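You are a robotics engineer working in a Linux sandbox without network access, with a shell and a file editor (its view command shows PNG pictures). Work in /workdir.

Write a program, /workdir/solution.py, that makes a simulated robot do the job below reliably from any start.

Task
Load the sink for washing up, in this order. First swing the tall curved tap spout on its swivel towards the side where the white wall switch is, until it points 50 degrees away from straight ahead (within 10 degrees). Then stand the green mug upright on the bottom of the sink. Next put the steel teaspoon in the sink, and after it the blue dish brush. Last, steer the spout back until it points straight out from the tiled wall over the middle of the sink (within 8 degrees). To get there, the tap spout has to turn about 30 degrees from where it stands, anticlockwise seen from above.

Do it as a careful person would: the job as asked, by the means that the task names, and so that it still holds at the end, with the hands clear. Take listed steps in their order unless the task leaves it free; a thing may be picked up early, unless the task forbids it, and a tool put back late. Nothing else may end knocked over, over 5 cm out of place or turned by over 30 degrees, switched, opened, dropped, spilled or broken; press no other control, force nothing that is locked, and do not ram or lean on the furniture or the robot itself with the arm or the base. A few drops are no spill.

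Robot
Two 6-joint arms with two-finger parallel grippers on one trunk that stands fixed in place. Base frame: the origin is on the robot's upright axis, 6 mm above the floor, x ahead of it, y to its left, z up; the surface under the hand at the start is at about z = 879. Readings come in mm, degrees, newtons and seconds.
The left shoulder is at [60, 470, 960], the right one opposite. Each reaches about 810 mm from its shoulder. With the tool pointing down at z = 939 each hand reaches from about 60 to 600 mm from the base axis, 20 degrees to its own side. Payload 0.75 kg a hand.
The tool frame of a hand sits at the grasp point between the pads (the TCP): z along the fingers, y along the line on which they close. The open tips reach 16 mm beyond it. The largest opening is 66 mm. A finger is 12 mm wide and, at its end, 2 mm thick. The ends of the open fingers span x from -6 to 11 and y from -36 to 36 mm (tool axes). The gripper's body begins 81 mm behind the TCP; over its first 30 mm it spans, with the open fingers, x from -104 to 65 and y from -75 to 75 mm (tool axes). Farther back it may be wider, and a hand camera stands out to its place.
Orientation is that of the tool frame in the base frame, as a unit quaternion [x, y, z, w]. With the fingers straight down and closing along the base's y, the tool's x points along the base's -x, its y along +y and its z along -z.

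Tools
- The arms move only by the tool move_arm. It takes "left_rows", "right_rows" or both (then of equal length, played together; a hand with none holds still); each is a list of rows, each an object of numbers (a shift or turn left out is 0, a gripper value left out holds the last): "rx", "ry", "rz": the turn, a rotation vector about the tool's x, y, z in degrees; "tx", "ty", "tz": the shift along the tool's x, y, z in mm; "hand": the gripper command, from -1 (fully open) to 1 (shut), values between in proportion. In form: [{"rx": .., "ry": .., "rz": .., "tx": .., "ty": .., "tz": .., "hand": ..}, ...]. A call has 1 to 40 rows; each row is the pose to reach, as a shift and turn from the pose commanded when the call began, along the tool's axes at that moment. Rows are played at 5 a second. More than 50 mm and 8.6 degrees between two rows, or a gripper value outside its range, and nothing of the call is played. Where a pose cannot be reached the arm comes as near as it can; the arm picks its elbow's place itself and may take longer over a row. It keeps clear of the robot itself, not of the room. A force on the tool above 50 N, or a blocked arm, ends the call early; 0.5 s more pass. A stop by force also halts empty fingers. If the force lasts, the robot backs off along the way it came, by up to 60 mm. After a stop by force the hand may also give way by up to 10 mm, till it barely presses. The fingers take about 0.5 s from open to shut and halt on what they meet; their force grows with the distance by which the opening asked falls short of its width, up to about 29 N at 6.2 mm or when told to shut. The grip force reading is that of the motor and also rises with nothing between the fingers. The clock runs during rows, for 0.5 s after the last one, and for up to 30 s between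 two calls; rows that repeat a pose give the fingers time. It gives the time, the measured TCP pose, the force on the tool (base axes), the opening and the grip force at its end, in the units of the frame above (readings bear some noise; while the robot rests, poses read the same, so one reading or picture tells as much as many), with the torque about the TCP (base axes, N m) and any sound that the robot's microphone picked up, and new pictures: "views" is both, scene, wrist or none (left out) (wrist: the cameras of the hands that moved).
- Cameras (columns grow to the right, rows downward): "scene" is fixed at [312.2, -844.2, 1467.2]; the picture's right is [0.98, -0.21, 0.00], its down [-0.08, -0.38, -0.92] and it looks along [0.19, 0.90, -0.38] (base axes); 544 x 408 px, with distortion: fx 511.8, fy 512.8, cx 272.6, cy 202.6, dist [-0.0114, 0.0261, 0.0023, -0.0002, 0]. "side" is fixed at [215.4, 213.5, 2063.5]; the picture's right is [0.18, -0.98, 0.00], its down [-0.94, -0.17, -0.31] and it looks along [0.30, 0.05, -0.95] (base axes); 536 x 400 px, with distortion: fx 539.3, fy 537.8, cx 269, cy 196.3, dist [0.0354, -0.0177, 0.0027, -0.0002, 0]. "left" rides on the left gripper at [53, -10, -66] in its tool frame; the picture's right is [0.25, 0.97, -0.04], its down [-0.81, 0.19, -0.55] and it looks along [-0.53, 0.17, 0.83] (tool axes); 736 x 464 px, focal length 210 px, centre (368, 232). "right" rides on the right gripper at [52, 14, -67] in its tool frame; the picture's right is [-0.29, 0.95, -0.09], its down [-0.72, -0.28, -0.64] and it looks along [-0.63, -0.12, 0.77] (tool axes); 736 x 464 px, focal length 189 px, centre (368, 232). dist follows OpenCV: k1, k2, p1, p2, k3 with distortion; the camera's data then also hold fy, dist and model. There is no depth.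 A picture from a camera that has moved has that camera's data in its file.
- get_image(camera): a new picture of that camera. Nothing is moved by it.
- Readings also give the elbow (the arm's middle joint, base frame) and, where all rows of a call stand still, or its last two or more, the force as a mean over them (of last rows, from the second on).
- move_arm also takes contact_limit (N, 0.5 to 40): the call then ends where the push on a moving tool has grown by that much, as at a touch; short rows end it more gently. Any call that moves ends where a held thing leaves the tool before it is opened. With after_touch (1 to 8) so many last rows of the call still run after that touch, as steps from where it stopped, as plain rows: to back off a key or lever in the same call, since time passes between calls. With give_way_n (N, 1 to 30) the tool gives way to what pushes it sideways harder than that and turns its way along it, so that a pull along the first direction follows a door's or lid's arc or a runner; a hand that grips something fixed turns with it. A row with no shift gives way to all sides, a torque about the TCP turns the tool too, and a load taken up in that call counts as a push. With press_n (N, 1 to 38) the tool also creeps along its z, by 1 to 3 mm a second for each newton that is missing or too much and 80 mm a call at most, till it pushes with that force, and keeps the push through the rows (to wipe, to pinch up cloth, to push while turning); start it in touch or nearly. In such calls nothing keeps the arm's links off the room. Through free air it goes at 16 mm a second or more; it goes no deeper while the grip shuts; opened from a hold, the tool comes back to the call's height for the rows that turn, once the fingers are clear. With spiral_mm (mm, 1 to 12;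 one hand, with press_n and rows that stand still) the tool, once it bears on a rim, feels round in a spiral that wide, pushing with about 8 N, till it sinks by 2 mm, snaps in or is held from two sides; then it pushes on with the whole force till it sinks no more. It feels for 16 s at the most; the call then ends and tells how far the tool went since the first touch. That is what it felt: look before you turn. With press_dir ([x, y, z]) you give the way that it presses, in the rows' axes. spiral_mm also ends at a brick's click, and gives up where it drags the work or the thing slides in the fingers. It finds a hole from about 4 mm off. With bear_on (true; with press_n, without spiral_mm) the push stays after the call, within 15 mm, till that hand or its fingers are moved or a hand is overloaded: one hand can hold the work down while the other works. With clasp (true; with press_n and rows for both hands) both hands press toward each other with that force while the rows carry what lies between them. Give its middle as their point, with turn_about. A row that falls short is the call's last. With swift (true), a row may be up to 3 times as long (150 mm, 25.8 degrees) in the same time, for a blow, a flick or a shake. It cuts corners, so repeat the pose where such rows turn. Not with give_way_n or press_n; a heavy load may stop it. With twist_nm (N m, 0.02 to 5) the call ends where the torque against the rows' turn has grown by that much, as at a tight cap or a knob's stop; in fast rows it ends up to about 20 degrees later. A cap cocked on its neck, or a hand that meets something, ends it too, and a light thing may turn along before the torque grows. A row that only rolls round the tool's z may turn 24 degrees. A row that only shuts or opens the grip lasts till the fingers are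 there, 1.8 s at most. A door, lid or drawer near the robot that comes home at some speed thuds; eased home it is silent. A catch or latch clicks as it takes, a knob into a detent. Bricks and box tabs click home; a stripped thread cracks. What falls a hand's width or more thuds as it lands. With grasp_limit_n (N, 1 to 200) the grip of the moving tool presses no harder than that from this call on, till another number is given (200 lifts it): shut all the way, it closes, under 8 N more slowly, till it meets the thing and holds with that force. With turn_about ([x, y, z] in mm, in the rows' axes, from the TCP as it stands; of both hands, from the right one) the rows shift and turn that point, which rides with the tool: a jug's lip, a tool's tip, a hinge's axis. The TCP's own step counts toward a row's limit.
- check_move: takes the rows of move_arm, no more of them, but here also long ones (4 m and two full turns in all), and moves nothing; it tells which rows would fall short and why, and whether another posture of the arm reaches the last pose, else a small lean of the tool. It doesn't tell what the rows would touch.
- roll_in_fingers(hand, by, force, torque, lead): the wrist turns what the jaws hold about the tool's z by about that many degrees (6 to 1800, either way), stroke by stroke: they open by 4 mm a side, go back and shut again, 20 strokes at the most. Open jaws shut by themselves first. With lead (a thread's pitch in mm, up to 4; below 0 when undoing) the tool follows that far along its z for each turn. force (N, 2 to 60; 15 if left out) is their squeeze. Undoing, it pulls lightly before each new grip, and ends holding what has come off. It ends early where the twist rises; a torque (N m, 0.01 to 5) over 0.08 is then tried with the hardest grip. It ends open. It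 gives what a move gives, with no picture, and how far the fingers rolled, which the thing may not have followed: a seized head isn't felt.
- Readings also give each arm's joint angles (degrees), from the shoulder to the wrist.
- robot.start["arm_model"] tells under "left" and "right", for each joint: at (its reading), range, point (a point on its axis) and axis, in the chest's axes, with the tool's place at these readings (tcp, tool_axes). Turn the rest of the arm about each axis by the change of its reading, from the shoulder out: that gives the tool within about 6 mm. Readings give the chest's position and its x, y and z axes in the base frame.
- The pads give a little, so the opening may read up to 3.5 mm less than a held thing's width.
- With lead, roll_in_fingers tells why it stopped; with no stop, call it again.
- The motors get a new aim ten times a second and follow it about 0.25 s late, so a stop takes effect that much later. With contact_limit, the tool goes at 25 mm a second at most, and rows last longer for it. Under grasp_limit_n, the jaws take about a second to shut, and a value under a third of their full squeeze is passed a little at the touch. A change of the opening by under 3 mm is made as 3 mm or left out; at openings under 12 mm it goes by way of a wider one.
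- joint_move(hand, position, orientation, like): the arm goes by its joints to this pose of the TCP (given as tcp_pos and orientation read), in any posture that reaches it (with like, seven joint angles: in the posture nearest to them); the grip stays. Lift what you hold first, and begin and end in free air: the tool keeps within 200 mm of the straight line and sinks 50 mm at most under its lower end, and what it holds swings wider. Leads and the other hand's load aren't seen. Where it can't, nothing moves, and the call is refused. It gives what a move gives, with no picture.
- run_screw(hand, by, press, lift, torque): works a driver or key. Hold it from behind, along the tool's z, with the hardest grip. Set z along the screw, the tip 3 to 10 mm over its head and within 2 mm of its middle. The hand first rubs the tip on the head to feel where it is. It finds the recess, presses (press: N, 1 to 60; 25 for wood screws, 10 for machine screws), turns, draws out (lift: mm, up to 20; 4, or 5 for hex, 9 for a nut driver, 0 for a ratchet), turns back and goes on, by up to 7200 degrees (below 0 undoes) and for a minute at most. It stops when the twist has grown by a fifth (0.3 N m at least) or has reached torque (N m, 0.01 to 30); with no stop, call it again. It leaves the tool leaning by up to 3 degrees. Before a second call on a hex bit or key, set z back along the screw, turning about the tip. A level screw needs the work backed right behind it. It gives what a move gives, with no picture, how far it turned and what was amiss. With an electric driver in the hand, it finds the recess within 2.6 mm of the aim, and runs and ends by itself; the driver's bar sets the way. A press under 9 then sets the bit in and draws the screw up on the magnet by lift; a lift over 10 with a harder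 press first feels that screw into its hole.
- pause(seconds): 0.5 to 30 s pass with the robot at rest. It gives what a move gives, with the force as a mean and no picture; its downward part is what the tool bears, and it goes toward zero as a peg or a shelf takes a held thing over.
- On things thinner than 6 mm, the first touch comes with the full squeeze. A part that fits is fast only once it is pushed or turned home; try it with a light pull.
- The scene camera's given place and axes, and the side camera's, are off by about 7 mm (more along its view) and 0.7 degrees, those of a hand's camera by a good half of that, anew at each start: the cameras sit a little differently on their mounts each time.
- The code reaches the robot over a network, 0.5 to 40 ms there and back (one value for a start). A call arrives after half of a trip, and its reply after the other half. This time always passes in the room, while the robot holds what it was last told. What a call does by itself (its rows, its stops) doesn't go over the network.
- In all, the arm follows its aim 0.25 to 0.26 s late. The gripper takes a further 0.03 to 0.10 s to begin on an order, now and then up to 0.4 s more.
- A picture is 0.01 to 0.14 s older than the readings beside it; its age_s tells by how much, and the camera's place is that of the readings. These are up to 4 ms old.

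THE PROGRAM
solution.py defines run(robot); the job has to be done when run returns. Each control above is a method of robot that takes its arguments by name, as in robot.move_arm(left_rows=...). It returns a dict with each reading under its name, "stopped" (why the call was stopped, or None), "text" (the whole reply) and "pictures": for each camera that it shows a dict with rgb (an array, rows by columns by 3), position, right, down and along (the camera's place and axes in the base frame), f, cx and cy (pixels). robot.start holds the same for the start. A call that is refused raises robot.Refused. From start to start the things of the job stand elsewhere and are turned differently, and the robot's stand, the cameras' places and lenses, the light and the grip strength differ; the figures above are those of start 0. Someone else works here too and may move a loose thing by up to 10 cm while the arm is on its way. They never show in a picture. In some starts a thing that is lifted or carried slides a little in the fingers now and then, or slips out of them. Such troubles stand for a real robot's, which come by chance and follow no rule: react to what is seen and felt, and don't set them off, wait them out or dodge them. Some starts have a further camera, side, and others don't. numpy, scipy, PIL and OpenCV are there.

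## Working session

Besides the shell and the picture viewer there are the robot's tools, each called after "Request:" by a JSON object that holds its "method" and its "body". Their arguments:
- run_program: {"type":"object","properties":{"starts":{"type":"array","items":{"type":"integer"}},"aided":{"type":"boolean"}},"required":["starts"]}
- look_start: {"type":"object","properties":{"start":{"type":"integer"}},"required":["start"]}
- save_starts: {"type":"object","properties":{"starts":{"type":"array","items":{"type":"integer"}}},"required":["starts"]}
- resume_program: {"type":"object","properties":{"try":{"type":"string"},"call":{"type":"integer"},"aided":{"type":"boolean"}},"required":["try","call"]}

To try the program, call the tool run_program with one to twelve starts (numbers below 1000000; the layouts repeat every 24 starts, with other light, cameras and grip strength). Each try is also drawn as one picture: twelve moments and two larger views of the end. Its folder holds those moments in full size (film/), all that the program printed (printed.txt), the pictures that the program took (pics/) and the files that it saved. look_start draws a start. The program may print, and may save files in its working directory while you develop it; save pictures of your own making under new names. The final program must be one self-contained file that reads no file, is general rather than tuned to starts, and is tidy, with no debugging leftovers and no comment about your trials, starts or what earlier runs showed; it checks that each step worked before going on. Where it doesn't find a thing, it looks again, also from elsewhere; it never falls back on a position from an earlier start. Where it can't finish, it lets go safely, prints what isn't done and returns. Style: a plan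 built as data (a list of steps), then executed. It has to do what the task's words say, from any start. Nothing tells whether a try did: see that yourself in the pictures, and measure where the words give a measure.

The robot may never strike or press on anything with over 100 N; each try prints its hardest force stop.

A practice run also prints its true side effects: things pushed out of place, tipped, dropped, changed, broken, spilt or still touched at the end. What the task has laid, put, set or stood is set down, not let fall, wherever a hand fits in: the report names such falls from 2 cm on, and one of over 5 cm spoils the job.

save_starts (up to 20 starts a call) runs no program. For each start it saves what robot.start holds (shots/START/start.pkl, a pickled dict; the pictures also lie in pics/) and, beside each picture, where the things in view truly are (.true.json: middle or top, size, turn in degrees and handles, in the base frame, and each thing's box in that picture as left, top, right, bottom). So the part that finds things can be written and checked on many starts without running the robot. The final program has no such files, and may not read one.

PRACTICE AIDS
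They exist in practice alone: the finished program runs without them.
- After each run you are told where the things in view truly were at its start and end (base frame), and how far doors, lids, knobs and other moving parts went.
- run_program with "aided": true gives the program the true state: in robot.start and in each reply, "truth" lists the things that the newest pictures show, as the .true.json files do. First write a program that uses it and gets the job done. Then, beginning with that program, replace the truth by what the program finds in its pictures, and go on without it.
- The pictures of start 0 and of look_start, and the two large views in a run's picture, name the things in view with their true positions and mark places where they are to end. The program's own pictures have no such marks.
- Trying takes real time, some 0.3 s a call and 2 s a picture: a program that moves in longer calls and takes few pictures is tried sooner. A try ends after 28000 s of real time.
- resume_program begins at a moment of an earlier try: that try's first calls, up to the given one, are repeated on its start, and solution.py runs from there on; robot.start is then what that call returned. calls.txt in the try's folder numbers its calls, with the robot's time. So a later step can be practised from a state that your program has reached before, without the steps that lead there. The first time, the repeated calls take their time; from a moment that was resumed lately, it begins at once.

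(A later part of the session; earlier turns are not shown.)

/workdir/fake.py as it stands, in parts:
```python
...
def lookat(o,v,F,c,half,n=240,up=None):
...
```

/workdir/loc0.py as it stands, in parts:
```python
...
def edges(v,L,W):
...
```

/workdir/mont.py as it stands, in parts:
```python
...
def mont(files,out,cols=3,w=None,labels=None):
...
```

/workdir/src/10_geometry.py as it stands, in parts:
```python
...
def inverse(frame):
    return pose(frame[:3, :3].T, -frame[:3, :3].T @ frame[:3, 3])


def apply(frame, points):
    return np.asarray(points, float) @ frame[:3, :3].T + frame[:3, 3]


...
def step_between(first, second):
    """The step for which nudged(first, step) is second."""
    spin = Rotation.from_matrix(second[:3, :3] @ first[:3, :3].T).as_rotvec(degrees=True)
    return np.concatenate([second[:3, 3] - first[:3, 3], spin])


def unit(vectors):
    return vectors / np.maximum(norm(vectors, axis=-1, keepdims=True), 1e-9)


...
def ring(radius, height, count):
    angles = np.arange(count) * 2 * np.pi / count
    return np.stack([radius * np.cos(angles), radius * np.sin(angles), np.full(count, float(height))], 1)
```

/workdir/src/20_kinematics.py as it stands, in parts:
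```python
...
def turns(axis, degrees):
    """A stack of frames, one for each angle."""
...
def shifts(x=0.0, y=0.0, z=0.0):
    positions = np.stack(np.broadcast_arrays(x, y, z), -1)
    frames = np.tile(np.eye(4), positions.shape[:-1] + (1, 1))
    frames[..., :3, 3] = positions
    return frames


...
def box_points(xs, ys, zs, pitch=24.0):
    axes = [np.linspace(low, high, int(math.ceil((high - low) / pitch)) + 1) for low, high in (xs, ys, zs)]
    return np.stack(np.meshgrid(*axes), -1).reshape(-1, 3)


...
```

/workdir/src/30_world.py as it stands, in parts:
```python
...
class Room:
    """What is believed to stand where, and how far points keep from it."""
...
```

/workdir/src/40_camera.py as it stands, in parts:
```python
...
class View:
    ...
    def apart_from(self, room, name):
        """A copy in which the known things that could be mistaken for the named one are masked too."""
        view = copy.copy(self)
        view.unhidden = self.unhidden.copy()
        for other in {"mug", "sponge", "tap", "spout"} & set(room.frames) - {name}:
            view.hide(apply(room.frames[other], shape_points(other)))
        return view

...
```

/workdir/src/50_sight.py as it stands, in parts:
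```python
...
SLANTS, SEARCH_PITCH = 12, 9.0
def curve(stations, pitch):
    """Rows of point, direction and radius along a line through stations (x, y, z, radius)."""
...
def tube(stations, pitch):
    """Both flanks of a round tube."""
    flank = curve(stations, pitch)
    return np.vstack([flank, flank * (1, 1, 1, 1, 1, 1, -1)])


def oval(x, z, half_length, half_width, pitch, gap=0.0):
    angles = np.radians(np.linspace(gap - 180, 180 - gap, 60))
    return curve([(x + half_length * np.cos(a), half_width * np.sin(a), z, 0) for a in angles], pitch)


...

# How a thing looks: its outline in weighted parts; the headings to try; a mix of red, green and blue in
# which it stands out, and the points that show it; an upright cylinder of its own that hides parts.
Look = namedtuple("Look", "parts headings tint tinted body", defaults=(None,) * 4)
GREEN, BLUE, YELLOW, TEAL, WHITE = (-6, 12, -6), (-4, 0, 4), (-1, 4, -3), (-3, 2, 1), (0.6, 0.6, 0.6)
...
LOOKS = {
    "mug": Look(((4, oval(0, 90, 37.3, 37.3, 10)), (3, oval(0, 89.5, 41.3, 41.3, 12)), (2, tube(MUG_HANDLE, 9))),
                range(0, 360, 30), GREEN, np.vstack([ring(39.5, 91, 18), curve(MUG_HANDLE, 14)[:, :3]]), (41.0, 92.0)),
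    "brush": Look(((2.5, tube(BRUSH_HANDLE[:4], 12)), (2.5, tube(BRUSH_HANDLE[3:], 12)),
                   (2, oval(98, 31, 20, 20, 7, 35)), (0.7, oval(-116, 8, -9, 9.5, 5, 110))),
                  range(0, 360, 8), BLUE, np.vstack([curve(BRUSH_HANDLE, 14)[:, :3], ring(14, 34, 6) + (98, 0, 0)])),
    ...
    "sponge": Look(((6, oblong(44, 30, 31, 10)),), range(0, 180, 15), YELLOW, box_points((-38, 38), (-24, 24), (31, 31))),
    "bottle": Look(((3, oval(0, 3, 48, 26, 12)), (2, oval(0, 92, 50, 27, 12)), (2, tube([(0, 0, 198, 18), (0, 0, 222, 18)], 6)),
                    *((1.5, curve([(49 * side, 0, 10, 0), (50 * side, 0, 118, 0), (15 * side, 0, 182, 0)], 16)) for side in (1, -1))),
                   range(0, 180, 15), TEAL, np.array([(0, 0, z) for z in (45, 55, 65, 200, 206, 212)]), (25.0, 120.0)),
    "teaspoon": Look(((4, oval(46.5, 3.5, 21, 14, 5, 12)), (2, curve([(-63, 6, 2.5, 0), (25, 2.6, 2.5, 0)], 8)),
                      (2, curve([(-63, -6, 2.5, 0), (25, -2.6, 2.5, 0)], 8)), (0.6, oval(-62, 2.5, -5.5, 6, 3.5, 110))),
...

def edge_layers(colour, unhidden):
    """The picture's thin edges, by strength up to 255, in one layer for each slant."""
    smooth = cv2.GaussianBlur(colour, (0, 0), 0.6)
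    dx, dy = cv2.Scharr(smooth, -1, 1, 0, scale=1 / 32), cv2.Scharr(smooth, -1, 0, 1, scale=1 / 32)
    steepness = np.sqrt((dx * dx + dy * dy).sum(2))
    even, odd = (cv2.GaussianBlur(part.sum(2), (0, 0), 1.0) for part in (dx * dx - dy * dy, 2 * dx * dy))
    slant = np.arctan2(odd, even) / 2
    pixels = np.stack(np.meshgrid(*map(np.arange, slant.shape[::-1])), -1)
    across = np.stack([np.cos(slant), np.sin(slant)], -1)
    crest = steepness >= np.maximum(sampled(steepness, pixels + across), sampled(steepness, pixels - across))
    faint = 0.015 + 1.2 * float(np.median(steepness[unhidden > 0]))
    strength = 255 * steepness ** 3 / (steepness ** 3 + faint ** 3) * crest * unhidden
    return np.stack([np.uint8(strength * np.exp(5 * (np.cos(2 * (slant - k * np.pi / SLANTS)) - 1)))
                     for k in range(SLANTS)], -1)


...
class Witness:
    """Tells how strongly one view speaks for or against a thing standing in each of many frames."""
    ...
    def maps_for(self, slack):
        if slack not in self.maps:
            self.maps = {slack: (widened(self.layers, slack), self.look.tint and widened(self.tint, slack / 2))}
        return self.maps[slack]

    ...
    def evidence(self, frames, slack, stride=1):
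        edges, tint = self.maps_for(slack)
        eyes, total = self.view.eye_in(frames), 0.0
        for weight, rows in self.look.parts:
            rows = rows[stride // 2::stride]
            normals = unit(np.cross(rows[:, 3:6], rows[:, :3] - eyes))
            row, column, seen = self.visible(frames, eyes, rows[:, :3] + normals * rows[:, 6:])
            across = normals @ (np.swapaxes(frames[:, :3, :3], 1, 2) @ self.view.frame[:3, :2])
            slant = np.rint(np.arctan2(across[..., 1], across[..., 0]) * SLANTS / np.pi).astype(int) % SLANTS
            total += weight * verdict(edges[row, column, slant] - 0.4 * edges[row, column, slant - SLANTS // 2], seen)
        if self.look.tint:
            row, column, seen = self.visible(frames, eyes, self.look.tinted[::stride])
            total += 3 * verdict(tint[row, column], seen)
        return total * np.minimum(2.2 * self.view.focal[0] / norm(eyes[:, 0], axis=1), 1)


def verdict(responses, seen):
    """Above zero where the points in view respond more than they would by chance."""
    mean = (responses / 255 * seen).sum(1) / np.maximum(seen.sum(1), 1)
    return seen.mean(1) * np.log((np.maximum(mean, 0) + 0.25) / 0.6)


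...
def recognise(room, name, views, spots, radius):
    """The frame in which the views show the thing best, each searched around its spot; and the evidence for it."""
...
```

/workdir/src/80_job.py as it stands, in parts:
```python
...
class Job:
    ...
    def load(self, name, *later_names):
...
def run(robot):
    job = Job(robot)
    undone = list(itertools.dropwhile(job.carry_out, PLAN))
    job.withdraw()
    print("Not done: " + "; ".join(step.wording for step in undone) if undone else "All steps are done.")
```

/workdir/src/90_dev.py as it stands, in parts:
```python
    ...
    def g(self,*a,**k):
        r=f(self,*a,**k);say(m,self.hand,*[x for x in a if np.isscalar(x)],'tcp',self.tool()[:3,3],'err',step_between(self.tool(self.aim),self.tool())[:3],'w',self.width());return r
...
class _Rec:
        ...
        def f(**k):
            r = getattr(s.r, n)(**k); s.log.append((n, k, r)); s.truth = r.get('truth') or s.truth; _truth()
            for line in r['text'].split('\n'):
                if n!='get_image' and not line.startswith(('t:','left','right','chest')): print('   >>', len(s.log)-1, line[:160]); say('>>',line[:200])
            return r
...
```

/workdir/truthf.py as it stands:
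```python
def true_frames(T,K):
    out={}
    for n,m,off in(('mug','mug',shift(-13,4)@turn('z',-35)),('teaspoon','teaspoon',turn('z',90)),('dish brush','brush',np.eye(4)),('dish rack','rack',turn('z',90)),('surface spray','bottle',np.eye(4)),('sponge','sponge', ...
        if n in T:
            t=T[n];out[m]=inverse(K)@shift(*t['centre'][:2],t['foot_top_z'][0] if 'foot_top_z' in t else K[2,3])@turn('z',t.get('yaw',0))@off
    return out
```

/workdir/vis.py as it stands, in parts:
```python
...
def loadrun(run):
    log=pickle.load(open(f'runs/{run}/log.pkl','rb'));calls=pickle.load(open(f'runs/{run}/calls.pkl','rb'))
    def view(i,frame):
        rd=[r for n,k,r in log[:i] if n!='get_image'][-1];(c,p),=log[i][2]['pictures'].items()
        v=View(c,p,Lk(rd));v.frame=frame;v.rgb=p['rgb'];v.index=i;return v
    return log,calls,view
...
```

View /workdir/v/m.jpg

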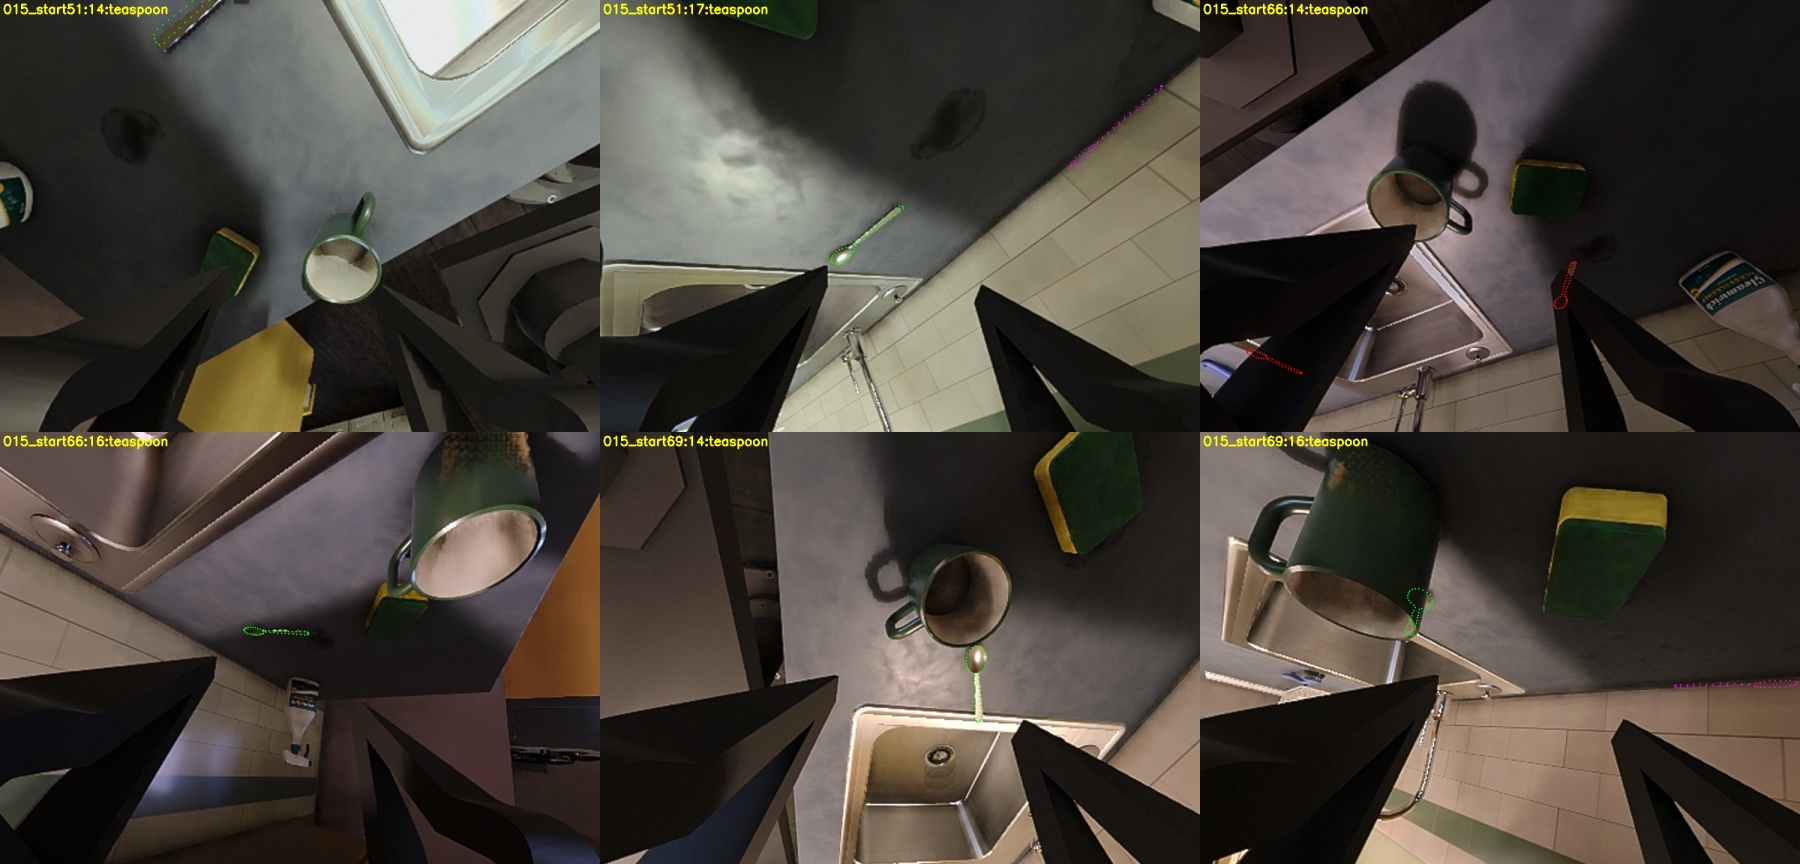

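```bash
cd /workdir && cp -r src old/src_015 && cat > redo2.py <<'E'
"""redo2.py pattern name kinds: like redo, several kinds at once, two processes"""
from vis import *
import fake,multiprocessing as mp
cv2.setNumThreads(1)
pat,name=sys.argv[1:3];kinds=sys.argv[3:]
_rf=resting_frames
def one(run):
    R=[];log,calls,view=loadrun(run[5:-8])
    for c in calls:
        k='glance' if c['radius']==120 else 'survey' if c['radius']==240 else 'find%d'%len(c['views'])
        if c['name']!=name or k not in kinds or name not in c['F']:continue
        room=Room();room.frames=dict(c['frames']);V=[view(*x) for x in c['views']];F=c['F'][name]
        if name in room.frames and norm(room.frames[name][:2,3]-F[:2,3])>130: del room.frames[name]
        fake.resting_frames=_rf;f,e=recognise(room,name,V,c['spots'],c['radius'])
        def resting_frames(*a):
            G=_rf(*a);return G[norm(G[:,:2,3]-F[:2,3],axis=1)>(100 if k=='glance' else 150)]
        fake.resting_frames=resting_frames
        d=step_between(F,f)
        if norm(d[:2])>100:g,e2,e=f,e,np.nan
        else:
            try:g,e2=recognise(room,name,V,c['spots'],c['radius'])
            except Exception:g,e2=f,-9
        R.append((kinds.index(k),int(run[5:8]),int(run[14:-8]),c['views'][-1][0],norm(d[:3]),d[5],e,e2,*g[:3,3]))
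    return R
with mp.Pool(2) as p:A=np.array(sum(p.map(one,sorted(glob.glob(f'runs/{pat}/calls.pkl')) and [f[:-9]+'log.pkl' for f in sorted(glob.glob(f'runs/{pat}/calls.pkl'))],1),[]))
for i,k in enumerate(kinds):
    R=A[A[:,0]==i,1:];ok=np.isfinite(R[:,5])
    if not len(R):continue
    print(name,k,len(R),'missed',(~ok).sum(),*(('err',np.percentile(R[ok,3],[50,90,100]),'true',np.percentile(R[ok,5],[0,10,50])) if ok.any() else ()),'false',np.percentile(R[:,6],[50,90,100]))
    print(' weakest true',*R[np.argsort(R[:,5])[:3],:6]);print(' top false',*R[np.argsort(-R[:,6])[:3]][:,[0,1,2,6,7,8,9]])
E
time python3 redo2.py '01[245]*' teaspoon survey find1 find2 find3 glance
```

```text
teaspoon survey 23 missed 3 err [2.3 4.3 4.5] true [4.1 5.2 7.9] false [3.4 4.2 5.2]
 weakest true [12.  49.  19.   2.7  1.4  4.1] [14.  52.  18.   3.9 -0.6  4.7] [14.  59.  19.   4.5 -6.6  5.2]
 top false [  12.    48.    19.     5.2   26.5 -259.1    0. ] [ 15.   69.   18.    4.3 300.3 620.7   0. ] [ 15.   64.   18.    4.2 302.  683.2   0. ]
teaspoon find1 73 missed 20 err [1.6 3.  5.5] true [2.5 3.4 4.1] false [1.5 2.3 3.2]
 weakest true [15.  64.  78.   2.9 -1.   2.5] [15.  63.  65.   2.3 -0.   2.8] [15.  68.  82.   2.3  1.2  3.2]
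 top false [ 15.   51.   55.    3.2 285.4 504.    0. ] [  15.    66.   117.     2.9  -74.7 -225.3    0. ] [  15.    66.    86.     2.9  -78.8 -231.6    0. ]
teaspoon find2 72 missed 18 err [1.5 2.6 4.4] true [2.2 5.9 6.8] false [1.5 3.2 4. ]
 weakest true [15.  69.  66.   1.1 -0.5  2.2] [15.  64.  80.   1.4  0.7  5.1] [ 15.   56.  116.    3.   -0.1   5.3]
 top false [  15.    66.    88.     4.  -146.1 -250.5    0. ] [ 15.   51.   69.    3.9 292.6 401.8   0. ] [ 15.   51.   75.    3.9 290.1 506.6   0. ]
teaspoon find3 10 missed 10 false [4.  4.3 4.9]
 weakest true [  15.    51.    59.   309.8 -165.6    nan] [  15.    51.    65.   316.7 -159.4    nan] [  15.    51.    71.   271.  -157.7    nan]
 top false [ 15.   51.   71.    4.9 292.  403.4   0. ] [  15.    66.    92.     4.3 -150.  -252.2    0. ] [ 15.   51.   59.    4.3 297.6 504.    0. ]
teaspoon glance 129 missed 2 err [1.8 3.6 6.2] true [1.7 2.4 3.4] false [0.8 1.7 2.3]
 weakest true [ 15.   65.  163.    3.8   0.8   1.7] [ 15.   60.  142.    1.3   0.5   1.9] [ 15.   65.  166.    4.4   0.2   2. ]
 top false [ 12.   49.  107.    2.3 -73.5 273.    0. ] [ 15.   64.   65.    2.2 -51.7 269.4   0. ] [ 14.   52.   95.    2.1  36.6 276.8   0. ]
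real	3m34.178s
user	6m45.664s
sys	0m3.037s
```

```bash
cd /workdir && python3 - <<'E'
import re
p='src/50_sight.py';s=open(p).read()
old=s[s.index('    "teaspoon": Look('):s.index('}\n\n\ndef edge_layers')]
new='''    "teaspoon": Look((*((1.4, arc) for arc in np.array_split(oval(46.5, 3.5, 21, 14, 4.3, 12), 3)),
                      *((2, curve([(-63, 6 * side, 2.5, 0), (25, 2.6 * side, 2.5, 0)], 8)) for side in (1, -1)),
                      (0.6, oval(-62, 2.5, -5.5, 6, 3.5, 110)),
                      *((-1.5, tube([(78 * end, 0, 2.5, 5), (118 * end, 0, 2.5, 5)], 8)) for end in (1, -1))),
                     range(0, 360, 9)),
'''
s=s.replace(old,new)
s=s.replace('''            total += weight * verdict(edges[row, column, slant] - 0.4 * edges[row, column, slant - SLANTS // 2], seen)
''','''            found = verdict(edges[row, column, slant] - 0.4 * edges[row, column, slant - SLANTS // 2], seen)
            total += weight * (found if weight > 0 else np.maximum(found + 0.3 * seen.mean(1), 0))
''')
s=s.replace("# How a thing looks: its outline in weighted parts; the headings to try; a mix of red, green and blue in\n# which it stands out, and the points that show it; an upright cylinder of its own that hides parts.",
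"# How a thing looks: its outline in weighted parts (below zero where edges must not run on); the headings to\n# try; a mix of red, green and blue in which it stands out, and the points that show it; an upright cylinder\n# of its own that hides parts.")
open(p,'w').write(s)
E
time python3 redo2.py '01[245]*' teaspoon survey find1 find2 find3 glance
```

```text
teaspoon survey 23 missed 0 err [2.  4.1 6.1] true [2.4 3.7 7.6] false [1.6 2.  2.5]
 weakest true [15.  66.  19.   1.2  1.7  2.4] [15.  51.  19.   4.8 -0.2  2.6] [15.  69.  18.   0.8 -0.5  3.5]
 top false [  14.    57.    22.     2.5 -138.8  268.9    0. ] [ 14.   52.   18.    2.  172.4 265.    0. ] [  15.    71.    18.     2.  -143.6 -363.7    0. ]
teaspoon find1 73 missed 20 err [1.8 3.  5. ] true [2.5 3.5 4.1] false [1.  2.  2.6]
 weakest true [15.  64.  78.   3.2 -0.5  2.5] [15.  63.  65.   2.3 -0.   3. ] [14.  52.  91.   2.3 -0.6  3.2]
 top false [ 14.   53.   93.    2.6 171.6 265.4   0. ] [ 15.   66.  131.    2.4 178.1 130.3   0. ] [  15.    66.   117.     2.3  -81.1 -256.4    0. ]
teaspoon find2 72 missed 18 err [1.6 2.5 5. ] true [1.8 6.  6.9] false [0.8 2.1 3.2]
 weakest true [15.  69.  66.   1.6  0.6  1.8] [ 15.   65.  161.    2.9   0.2   4.5] [15.  64.  80.   2.1 -0.5  4.9]
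 top false [ 15.   66.  140.    3.2 113.4 267.4   0. ] [  15.    66.    88.     2.6  -76.  -245.     0. ] [  15.    66.    60.     2.5   11.  -567.5    0. ]
teaspoon find3 10 missed 10 false [2.1 2.7 3.4]
 weakest true [ 15.   51.   59.  304.4  10.4   nan] [ 15.   51.   65.  281.5  11.6   nan] [ 15.   51.   71.  271.9  17.8   nan]
 top false [ 15.   66.  135.    3.4 299.9  51.5   0. ] [ 15.   51.   59.    2.6 291.9 503.1   0. ] [  15.    66.    82.     2.3  -32.5 -392.2    0. ]
teaspoon glance 129 missed 1 err [1.9 3.7 7.3] true [1.4 2.3 3.4] false [0.5 1.3 2.3]
 weakest true [14.  54.  66.   3.4  2.1  1.4] [ 15.   65.  166.    3.4   0.2   1.5] [ 15.   65.  163.    4.5   0.8   1.7]
 top false [ 12.   49.  107.    2.3 -73.5 273.    0. ] [ 15.   64.   65.    2.   -9.5 258.2   0. ] [ 15.   71.   95.    1.9   3.3 266.4   0. ]
real	4m47.917s
user	9m12.440s
sys	0m2.045s
```

```bash
cd /workdir && python3 - <<'E'
import re,glob
import numpy as np
for d in sorted(glob.glob('runs/015*/dbg.txt')):
    o=d[5:-8]+': '
    for l in open(d):
        m=re.match(r"(\d+) t\d+ see (\w+) (\[.*?\]) (\S+) ev (\S+) err \[(.*?)\]",l)
        if m and m.group(2)=='mug':
            i,n,v,p,ev,e=m.groups();e=np.array(e.split(),float)
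            o+=f"{i}/{v.count(':')}v{'S' if '-170' in p else ''} ev{ev} y{e[3]:.0f}; "
    print(o)
E
python3 vis.py 015_start51:19:bottle 015_start60:18:bottle 015_start64:18:bottle 015_start65:18:bottle 015_start70:18:bottle 015_start66:19:bottle 2>&1 | tail -3; grep -h "see bottle" runs/015*/dbg.txt | grep "r8" | cut -c1-150
```

```text
015_start51: 21/5v ev6.5 y0; 32/1v ev5.1 y1; 34/2v ev9.7 y-0; 36/1v ev3.3 y-1; 39/1v ev3.5 y1; 41/1v ev2.3 y0; 53/1vS ev2.4 y-0; 
015_start56: 22/5v ev5.1 y2; 35/1v ev4.1 y-0; 37/2v ev9.4 y0; 39/1v ev3.5 y1; 42/1v ev2.9 y2; 44/1v ev2.4 y2; 57/1v ev4.0 y0; 61/2v ev6.8 y-0; 63/1v ev3.5 y2; 66/1v ev2.4 y-11; 68/1v ev1.7 y5; 81/1vS ev0.7 y-8; 
015_start60: 26/5v ev3.4 y-67; 39/1v ev4.8 y0; 43/2v ev9.0 y-0; 47/1v ev3.8 y1; 50/1v ev2.6 y9; 52/1v ev1.3 y-10; 65/1v ev3.4 y-2; 69/2v ev6.1 y-1; 71/1v ev3.5 y-0; 74/1v ev3.2 y-5; 76/1v ev2.5 y-9; 88/1vS ev3.3 y10; 
015_start63: 23/5v ev7.4 y-0; 36/1v ev5.6 y2; 38/2v ev11.0 y2; 40/1v ev4.2 y106; 42/1v ev5.8 y1; 44/2v ev12.1 y1; 46/1v ev4.6 y1; 49/1v ev4.1 y1; 51/1v ev3.2 y2; 63/1vS ev4.1 y0; 
015_start64: 21/5v ev13.8 y0; 32/1v ev5.8 y-0; 34/2v ev9.8 y-2; 36/1v ev3.7 y-3; 38/1v ev5.3 y-0; 40/2v ev8.9 y-4; 42/1v ev4.4 y-0; 45/1v ev3.9 y-0; 47/1v ev2.5 y0; 59/1vS ev3.3 y-0; 
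015_start65: 23/5v ev6.4 y1; 36/1v ev5.0 y-0; 38/2v ev7.7 y7; 40/1v ev2.5 y1; 43/1v ev3.8 y1; 45/1v ev1.7 y-3; 63/1v ev5.2 y3; 67/2v ev8.8 y2; 71/1v ev2.8 y7; 74/1v ev2.5 y-14; 76/1v ev1.7 y-12; 88/1vS ev2.7 y2; 
015_start66: 22/5v ev9.5 y0; 33/1v ev5.6 y-1; 35/2v ev10.2 y-0; 37/1v ev3.5 y1; 40/1v ev2.6 y0; 42/1v ev2.5 y2; 54/1vS ev3.6 y9; 
015_start67: 23/5v ev11.8 y0; 38/1v ev4.9 y-1; 40/2v ev9.7 y-0; 42/1v ev4.3 y-1; 45/1v ev4.1 y-1; 47/1v ev1.8 y123; 60/1vS ev3.9 y-1; 
015_start68: 24/5v ev6.8 y0; 37/1v ev4.9 y0; 39/2v ev10.6 y0; 41/1v ev3.5 y1; 44/1v ev2.6 y0; 46/1v ev1.1 y-6; 58/1vS ev2.8 y-0; 
015_start69: 22/5v ev10.5 y1; 35/1v ev5.2 y0; 37/2v ev10.3 y-1; 39/1v ev4.2 y0; 42/1v ev3.6 y-1; 44/1v ev2.3 y-1; 56/1vS ev2.6 y-4; 
015_start70: 26/5v ev5.3 y2; 39/1v ev4.2 y1; 41/2v ev9.0 y-2; 45/1v ev3.6 y-23; 48/1v ev2.8 y-5; 51/1v ev1.5 y-17; 63/1vS ev4.4 y-11; 
015_start71: 22/5v ev6.7 y1; 35/1v ev6.1 y0; 37/2v ev12.1 y1; 39/1v ev4.7 y26; 42/1v ev4.2 y1; 44/1v ev3.4 y1; 58/1v ev4.8 y2; 62/2v ev8.7 y-0; 66/1v ev3.8 y2; 69/1v ev2.6 y3; 71/1v ev2.1 y3; 83/1vS ev4.7 y0; 
    c=[c for c in calls if c['name']==name and int(i) in dict(c['views'])][0];v=view(int(i),dict(c['views'])[int(i)])
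      ~~~~~~~~~~~~~~~~~~~~~~~~~~~~~~~~~~~~~~~~~~~~~~~~~~~~~~~~~~~~~~~~~~~~^^^
IndexError: list index out of range
21 t50 see bottle ['r8:1352', 'r10:1523', 'l14:638', 'l17:460', 'l19:630'] (130,774,0|85) ev 1.6 err [ 11.1   1.6   0.  164.6] 4.8s
22 t46 see bottle ['r8:1185', 'r10:1542', 'l14:664', 'l16:435', 'l18:642'] (176,771,0|110) ev 3.4 err [  4.2   2.7   0.  167.5] 2.8s
26 t62 see bottle ['r8:927', 'r10:1239', 'l14:311', 'r18:377', 'l22:382'] (-286,530,0|96) ev -0.2 err [-385. -145.    0. -122.] 4.2s
23 t54 see bottle ['r8:1189', 'r10:1535', 'l14:522', 'l17:636', 'l19:507'] (181,764,0|30) ev 2.1 err [  3.2   0.5   0.  164.5] 12.2s
21 t52 see bottle ['r8:333', 'r10:324', 'l14:1077', 'l16:760', 'l18:1267'] (-246,-589,0|45) ev 0.4 err [ -378.5 -1364.1     0.   -176.6] 5.0s
23 t51 see bottle ['r8:1240', 'r10:1562', 'l14:538', 'l17:611', 'l19:435'] (90,789,0|150) ev 1.5 err [   5.1    1.8    0.  -164.5] 7.4s
22 t53 see bottle ['r8:1307', 'r10:1589', 'l14:638', 'l16:748', 'l19:542'] (186,735,0|121) ev 3.4 err [   3.2    0.8    0.  -179.9] 4.3s
23 t51 see bottle ['r8:1181', 'r10:1494', 'l14:513', 'l17:567', 'l19:505'] (74,733,0|144) ev 2.7 err [   8.7   -0.7    0.  -168.4] 6.6s
24 t59 see bottle ['r8:1151', 'r10:1453', 'l14:520', 'l17:545', 'l20:507'] (131,666,0|112) ev 2.1 err [   2.7   -6.6    0.  -167.1] 2.9s
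22 t45 see bottle ['r8:1259', 'r10:1540', 'l14:555', 'l16:372', 'l18:562'] (111,776,0|102) ev 1.8 err [  -2.    -7.1    0.  -167.2] 5.7s
26 t57 see bottle ['r8:739', 'r10:1005', 'l14:557', 'r18:408', 'l22:677'] (-102,221,-170|23) ev 0.2 err [-215.3 -590.1 -170.   170.9] 2.9s
89 t219 see bottle ['l85:298', 'r89:256'] (-190,229,0|161) ev 0.2 err [-302.9 -581.7    0.   -50.9] 1.1s
22 t46 see bottle ['r8:1210', 'r10:1565', 'l14:656', 'l16:427', 'l18:607'] (107,804,0|88) ev 1.8 err [  -2.7    0.7    0.  -174.6] 4.1s
```

```bash
cd /workdir && python3 vis.py 015_start51:19:bottle 015_start60:22:bottle 015_start64:18:bottle 015_start65:19:bottle 015_start70:22:bottle 015_start66:19:bottle 2>&1 | tail -3
```

```text
(no output)
```

View /workdir/v/m.jpg

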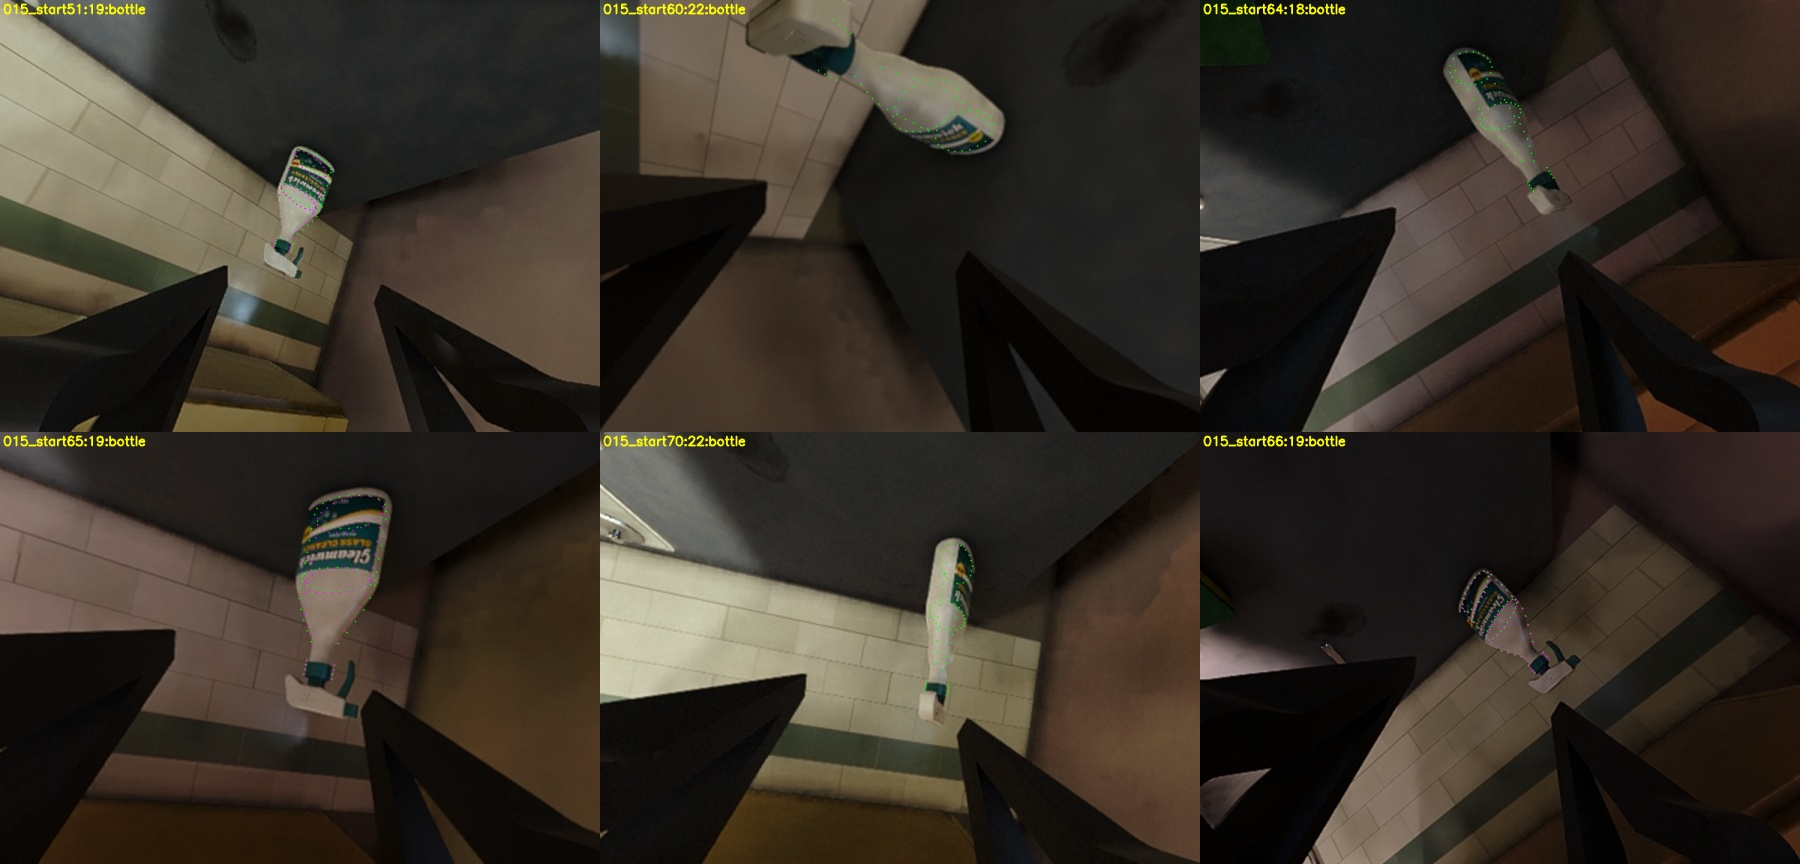

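```bash
cd /workdir && python3 - <<'E'
p='src/50_sight.py';s=open(p).read()
old=s[s.index('    "bottle": Look('):s.index('    "teaspoon": Look(')]
new='''    "bottle": Look(((2.5, tube([(0, 0, 198, 18), (0, 0, 220, 18)], 6)),
                    *((3, tube([(25 * side, 0, 10, 27), (26 * side, 0, 115, 28), (0, 0, 185, 15)], 14)) for side in (1, -1))),
                   range(0, 180, 15), TEAL, ring(8, 207, 6), (16.0, 190.0)),
'''
s=s.replace(old,new)
open(p,'w').write(s)
E
time python3 redo2.py '01[245]*' bottle survey; python3 redo2.py '01[245]*' sponge survey;  python3 redo2.py '01[245]*' rack survey
```

```text
bottle survey 50 missed 27 err [ 8.3 17.9 28.9] true [0.2 1.4 2.5] false [0.4 1.1 1.8]
 weakest true [ 15.   60.   22.   11.5 -58.8   0.2] [ 12.   49.   19.   16.4 -85.5   1.3] [  15.    51.    19.     7.6 -160.5    1.3]
 top false [ 15.   64.   80.    1.8 -69.6 489.4   0. ] [ 14.   61.   19.    1.8 234.3 769.8   0. ] [  12.    48.    19.     1.7 -229.9 -618.8    0. ]
sponge survey 23 missed 1 err [ 2.9  6.5 12.8] true [3.2 3.6 6.9] false [1.3 2.3 3. ]
 weakest true [15.  60.  22.   2.7 90.9  3.2] [ 15.   70.   22.    2.9 139.5   3.3] [ 15.   51.   19.   12.8 116.6   3.5]
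 top false [ 14.   52.   18.    3.  158.2 758.    0. ] [ 14.   53.   19.    2.4  76.1 735.1   0. ] [ 15.   56.   18.    2.4 159.1 759.8   0. ]
rack survey 23 missed 0 err [ 3.4  7.5 13.3] true [3.  3.1 4.6] false [1.2 2.  2.2]
 weakest true [12.  48.  19.   2.8 -1.4  3. ] [15.  60.  22.   5.3  1.   3. ] [ 15.   64.   18.    3.  178.9   3.1]
 top false [  12.    48.    19.     2.2  -71.6 -390.9    0. ] [  14.    52.    18.     2.1  -28.5 -348.6    0. ] [  14.    54.    19.     2.1 -106.3 -309.6    0. ]
real	1m21.012s
user	2m35.791s
sys	0m1.666s
```

```bash
cd /workdir && cat > t.py <<'E'
from vis import *
ims=[];lab=[]
for run in sorted(glob.glob('runs/015*/calls.pkl')):
    log,calls,view=loadrun(run[5:-10]);c=[c for c in calls if c['name']=='bottle'][0];v=view(*c['views'][-1]);F=c['F']['bottle']
    im,ok,to=lookat({'pic':{'rgb':v.rgb}},v,F,(0,0,135),(90,160),200)
    im=np.clip(im*(150/np.percentile(im,90)),0,255).astype(np.uint8)
    eye=apply(inverse(F),v.frame[:3,3])
    for w,r in LOOKS['bottle'].parts:
        n=unit(np.cross(r[:,3:6],r[:,:3]-eye));P=apply(F,r[:,:3]+n*r[:,6:])
        for p in to(P):cv2.circle(im,tuple(p.astype(int)),1,(0,0,255),-1)
    ims.append(im);lab.append(run[14:16]);print(run,c['T']['surface spray'].get('size'),apply(inverse(F),v.frame[:3,3]))
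mont(ims,'v/m.jpg',6,labels=lab)
E
python3 t.py
```

```text
runs/015_start51/calls.pkl [111.0, 58.0, 270.0] [ 145.  -475.9  371.9]
runs/015_start56/calls.pkl [111.0, 58.0, 270.0] [-215.5 -425.5  424.6]
runs/015_start60/calls.pkl [111.0, 58.0, 270.0] [ 242.3 -123.2  351.8]
runs/015_start63/calls.pkl [111.0, 58.0, 270.0] [ 366.1 -217.5  269.8]
runs/015_start64/calls.pkl [111.0, 58.0, 270.0] [ 404.5 -177.7  309.2]
runs/015_start65/calls.pkl [111.0, 58.0, 270.0] [-120.8 -311.   273.3]
runs/015_start66/calls.pkl [111.0, 58.0, 270.0] [-168.4 -390.6  331. ]
runs/015_start67/calls.pkl [111.0, 58.0, 270.0] [-156.2 -335.9  334.5]
runs/015_start68/calls.pkl [111.0, 58.0, 270.0] [-201.8 -324.2  328.3]
runs/015_start69/calls.pkl [111.0, 58.0, 270.0] [ 209.6 -352.   389.6]
runs/015_start70/calls.pkl [111.0, 58.0, 270.0] [ 348.7 -101.7  276.1]
runs/015_start71/calls.pkl [111.0, 58.0, 270.0] [ 143.6 -405.1  431.1]
```

View /workdir/v/m.jpg

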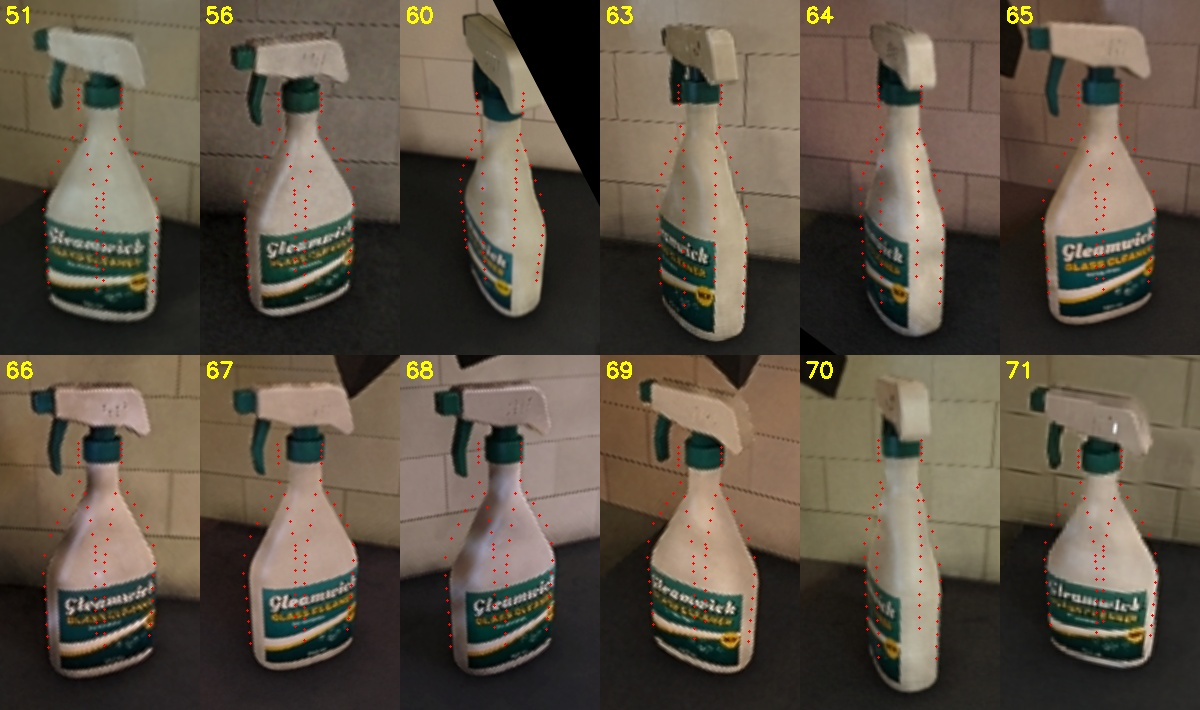

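```bash
cd /workdir && python3 - <<'E'
p='src/50_sight.py';s=open(p).read()
old=s[s.index('    "bottle": Look('):s.index('    "teaspoon": Look(')]
new='''    "bottle": Look(((2.5, tube([(0, 0, 198, 16.5), (0, 0, 215, 16.5)], 5)), (2, oval(0, 197, 16.5, 16.5, 6)),
                    (2.5, oval(0, 3, 47, 26, 12)), *((2, tube([(25 * side, 0, 10, 24), (26 * side, 0, 95, 25)], 12)) for side in (1, -1))),
                   range(0, 180, 15), TEAL, ring(16.5, 206, 10), (16.5, 215.0)),
'''
s=s.replace(old,new)
open(p,'w').write(s)
E
sed -i "s/if c\['name'\]!=name or k not in kinds/if k=='survey' and len(c['views'])<4 or c['name']!=name or k not in kinds/" redo2.py
time python3 redo2.py '01[245]*' bottle survey
```

```text
bottle survey 23 missed 10 err [12.3 40.2 64.9] true [0.1 0.7 1. ] false [0.3 0.6 1.3]
 weakest true [  14.    62.    20.    40.8 -154.6    0.1] [ 15.   68.   20.    6.6 143.6   0.7] [  15.    63.    19.     0.5 -171.2    0.8]
 top false [  12.    48.    19.     1.3 -234.3 -601.6    0. ] [  15.    51.    19.     0.8 -248.8 -488.     0. ] [  12.    49.    19.     0.6 -325.5  360.2    0. ]
real	1m2.938s
user	2m2.387s
sys	0m1.423s
```

```bash
cd /workdir && cat > t.py <<'E'
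from vis import *
for run in sorted(glob.glob('runs/015*/calls.pkl')):
    log,calls,view=loadrun(run[5:-10]);c=[c for c in calls if c['name']=='bottle'][0];V=[view(*x) for x in c['views']];F=c['F']['bottle']
    L=LOOKS['bottle'];room=Room();room.frames=c['frames'];W=[Witness(v.apart_from(room,'bottle'),L) for v in V]
    G=(shifts(*box_points((-12,12),(-12,12),(0,0),2).T)[:,None]@F@turns('z',np.arange(-15,16,5))).reshape(-1,4,4)
    g=G[[W[-1].evidence(G,1.0).argmax()]];o=[]
    for p in L.parts:
        W[-1].look=L._replace(parts=(p,),tint=None);o.append(W[-1].evidence(g,1.0)[0])
    W[-1].look=L._replace(parts=());o.append(W[-1].evidence(g,1.0)[0]);W[-1].look=L
    print(run[14:16],np.array(o),np.array([w.evidence(G,1.0).max() for w in W]),step_between(F,g[0])[[0,1,5]])
E
python3 t.py
```

```text
51 [ 0.7 -0.4 -0.   0.2  0.1  0.7] [0.  0.  0.4 0.4 1.2] [12.  4. 15.]
56 [ 1.  -0.1 -0.4 -0.  -0.2  0.7] [0.  0.  1.3 0.  0.9] [12.  0. -5.]
60 [-1.   0.3 -0.4 -0.2  0.2  0.7] [ 0.   0.1  0.   0.3 -0.5] [ 8. -2. 15.]
63 [ 0.7 -1.  -0.6  0.1 -0.2  1.2] [0.  0.4 0.  0.  0.2] [ 0.  0. 10.]
64 [-0.5 -1.  -0.5  0.2  0.1  1.1] [ 0.  -0.2  1.2  0.1 -0.6] [8. 0. 5.]
65 [ 1.  -0.8 -0.7 -0.8 -0.6  1.3] [ 0.   0.   0.   0.  -0.6] [12.  4. -5.]
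66 [ 0.6 -0.4  0.1 -0.3 -0.3  0.7] [ 0.  -0.3  1.4 -0.7  0.3] [ 2.  0. -5.]
67 [ 0.9 -0.7 -0.3 -0.1 -1.4  1. ] [ 0.   0.1  0.   0.  -0.6] [ 8. -2.  0.]
68 [ 1.1 -0.5 -0.4  0.3 -1.   1. ] [0.  0.  0.3 0.4 0.6] [ 12. -10. -15.]
69 [ 1.1 -0.2 -0.3 -0.4  0.   1. ] [ 0.  -0.1  0.   0.4  1.3] [10.  0. 15.]
70 [ 0.3 -0.9 -1.   0.2  0.   1. ] [ 0.   0.   0.   0.4 -0.4] [12.  2. 15.]
71 [ 1.   0.3 -0.5 -0.5  0.3  0.6] [0.  0.  0.5 0.  1.2] [10.  2. 15.]
```

```bash
cd /workdir && cat > t.py <<'E'
from vis import *
for run in sorted(glob.glob('runs/01[245]*/calls.pkl')):
    calls=pickle.load(open(run,'rb'));o=run[5:16]
    if not calls:continue
    F0=calls[0]['F']
    o+=' bottle '+str(F0['bottle'][:2,3].round()) if 'bottle' in F0 else ''
    for n in('mug','teaspoon','brush','sponge','bottle'):
        P=[]
        for c in calls:
            if n in c['F'] and abs(c['F'][n][2,3])<10 and (not P or norm(c['F'][n][:2,3]-P[-1])>15):P.append(c['F'][n][:2,3])
        if n in('sponge','bottle') and len(P)<2:continue
        o+=f' {n} '+'>'.join(f'{p[0]:.0f},{p[1]:.0f}' for p in P)
    print(o)
E
python3 t.py
```

```text
012_start48 bottle [121. 778.] mug -175,368 teaspoon 29,357 brush -97,-352>-155,-360
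012_start49 bottle [131. 772.] mug -261,360>-271,181 teaspoon -131,380>-274,144 brush -175,-355
014_start52 bottle [151. 762.] mug -238,327>-267,164 teaspoon -19,395>-262,112 brush -270,-483
014_start53 bottle [ 74. 732.] mug -112,320>-275,78 teaspoon 76,416>-270,-42 brush -115,-429
014_start54 bottle [ 74. 745.] mug -262,369 teaspoon -39,329>49,325>-270,191 brush -200,-374
014_start55 bottle [ 91. 782.] mug -229,325>-268,118 teaspoon -2,300>-266,4 brush -42,-352
014_start57 bottle [157. 691.] mug -239,381>-263,289 teaspoon -46,421>-272,265 brush -170,-337>-135,-383
014_start58 bottle [178. 755.] mug -225,323>-274,126 teaspoon -94,336>-279,99 brush -100,-369
014_start59 bottle [156. 752.] mug -257,331 teaspoon 99,420>137,470>-262,-44 brush -194,-431
014_start61 bottle [ 71. 731.] mug -82,369>-274,137 teaspoon 62,455>29,366>-273,146 brush -30,-368
014_start62 bottle [180. 731.] mug -104,313 teaspoon 52,488>-227,478 brush 22,-386
015_start51 bottle [119. 772.] mug -254,387 teaspoon 25,357 brush -115,-445>-268,-230
015_start56 bottle [172. 768.] mug -236,380>-267,159 teaspoon -37,362>-271,202 brush -171,-339
015_start60 bottle [ 99. 675.] mug -263,374>-268,208 teaspoon -120,456>-273,197>-260,165 brush -117,-299
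015_start63 bottle [178. 764.] mug -176,317>-131,357 teaspoon 60,381>-270,145 brush -113,-362
015_start64 bottle [132. 776.] mug -138,381>-93,412 teaspoon 18,356>-2,295 brush -34,-371
015_start65 bottle [ 85. 787.] mug -119,394>-265,78 teaspoon 43,378>-271,70>-262,142 brush -216,-357
015_start66 bottle [183. 735.] mug -214,328 teaspoon 89,456 brush 22,-413>-273,-232
015_start67 bottle [ 65. 734.] mug 28,347 teaspoon 64,464>-277,105 brush -183,-387
015_start68 bottle [128. 673.] mug -203,312 teaspoon -15,495>-281,135 brush -198,-372
015_start69 bottle [113. 784.] mug -140,443 teaspoon -46,316>13,386>-265,165 brush -44,-380
015_start70 bottle [113. 811.] mug -212,322 teaspoon 8,335>-268,240 brush -201,-422
015_start71 bottle [110. 803.] mug -236,371>-277,165 teaspoon -35,380>-272,96 brush -195,-398
```

```bash
cd /workdir && cat > t.py <<'E'
from vis import *
D=[]
for run in sorted(glob.glob('runs/01[245]*/calls.pkl')):
    log,calls,view=loadrun(run[5:-10]);c=[c for c in calls if c['name']=='bottle']
    if not c:continue
    c=c[0];v=view(*c['views'][-1]);F=c['F']['bottle'];W=Witness(v,LOOKS['bottle']);W.maps_for(1.0);W.layers=None;v.colour=None
    D.append((W,(shifts(*box_points((-10,10),(-10,10),(0,0),2).T)[:,None]@F@turns('z',np.arange(-10,11,10))).reshape(-1,4,4)))
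def look(p):
    cr,c0,c1,bz,ba,bb,lz,la,lb,x0,r0,x1,r1,x2,r2,z2,x3,r3=p
    return Look(((2.5,tube([(0,0,c0,cr),(0,0,c1,cr)],5)),(3,oval(0,bz,ba,bb,10)),(2,oval(0,lz,la,lb,10)),
      *((3,tube([(x0*s,0,10,r0),(x1*s,0,60,r1),(x2*s,0,z2,r2),(x3*s,0,150,r3)],12)) for s in(1,-1))),range(0,180,15),TEAL,ring(8,207,6),(24.,160.))
def score(p,all=False):
    L=look(p);e=[]
    for W,G in D:W.look=L;e.append(W.evidence(G,1.0).max())
    return np.array(e) if all else np.mean(np.sort(e)*np.linspace(1.6,.4,len(e)))
p=np.array([16.5,198,215,3,47,26,92,50,27,25,24,26,25,26,25,112,10,19.]);b=score(p);print(b,score(p,1))
for st in(3,2,1,1):
    for i in range(len(p)):
        if i in(1,2):continue
        for sg in(1,-1):
            while 1:
                q=p.copy();q[i]+=sg*st;s=score(q)
                if s>b:p,b=q,s
                else:break
    print(b,p)
print(score(p,1))
E
time python3 t.py
```

```text
1.1773320038440118 [ 1.9  0.9 -0.5  2.   1.   1.1  2.6  1.6  1.   2.2  1.5  1.7  1.9  0.1  1.6  0.8  1.   1.8  1.6  1.8  2.   1.1  1.6]
1.8530414092321723 [ 13.5 198.  215.   -3.   50.   29.   92.   53.   27.   25.   27.   29.   25.   26.   19.  109.    7.   19. ]
2.6531129069908475 [ 15.5 198.  215.   -5.   52.   27.   92.   53.   27.   27.   27.   29.   27.   30.   21.  101.    7.   19. ]
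2.8053030351237997 [ 15.5 198.  215.   -5.   52.   27.   93.   55.   27.   26.   28.   29.   27.   30.   23.   99.    6.   19. ]
2.890698060850299 [ 15.5 198.  215.   -5.   52.   27.   93.   55.   27.   26.   28.   28.   27.   30.   24.   97.    6.   19. ]
[4.5 1.8 1.8 4.4 2.8 2.8 3.9 3.4 3.6 3.6 3.  3.1 3.1 2.1 3.2 2.  3.8 3.  4.2 3.6 3.6 2.3 3.2]
real	0m42.327s
user	0m41.986s
sys	0m0.300s
```

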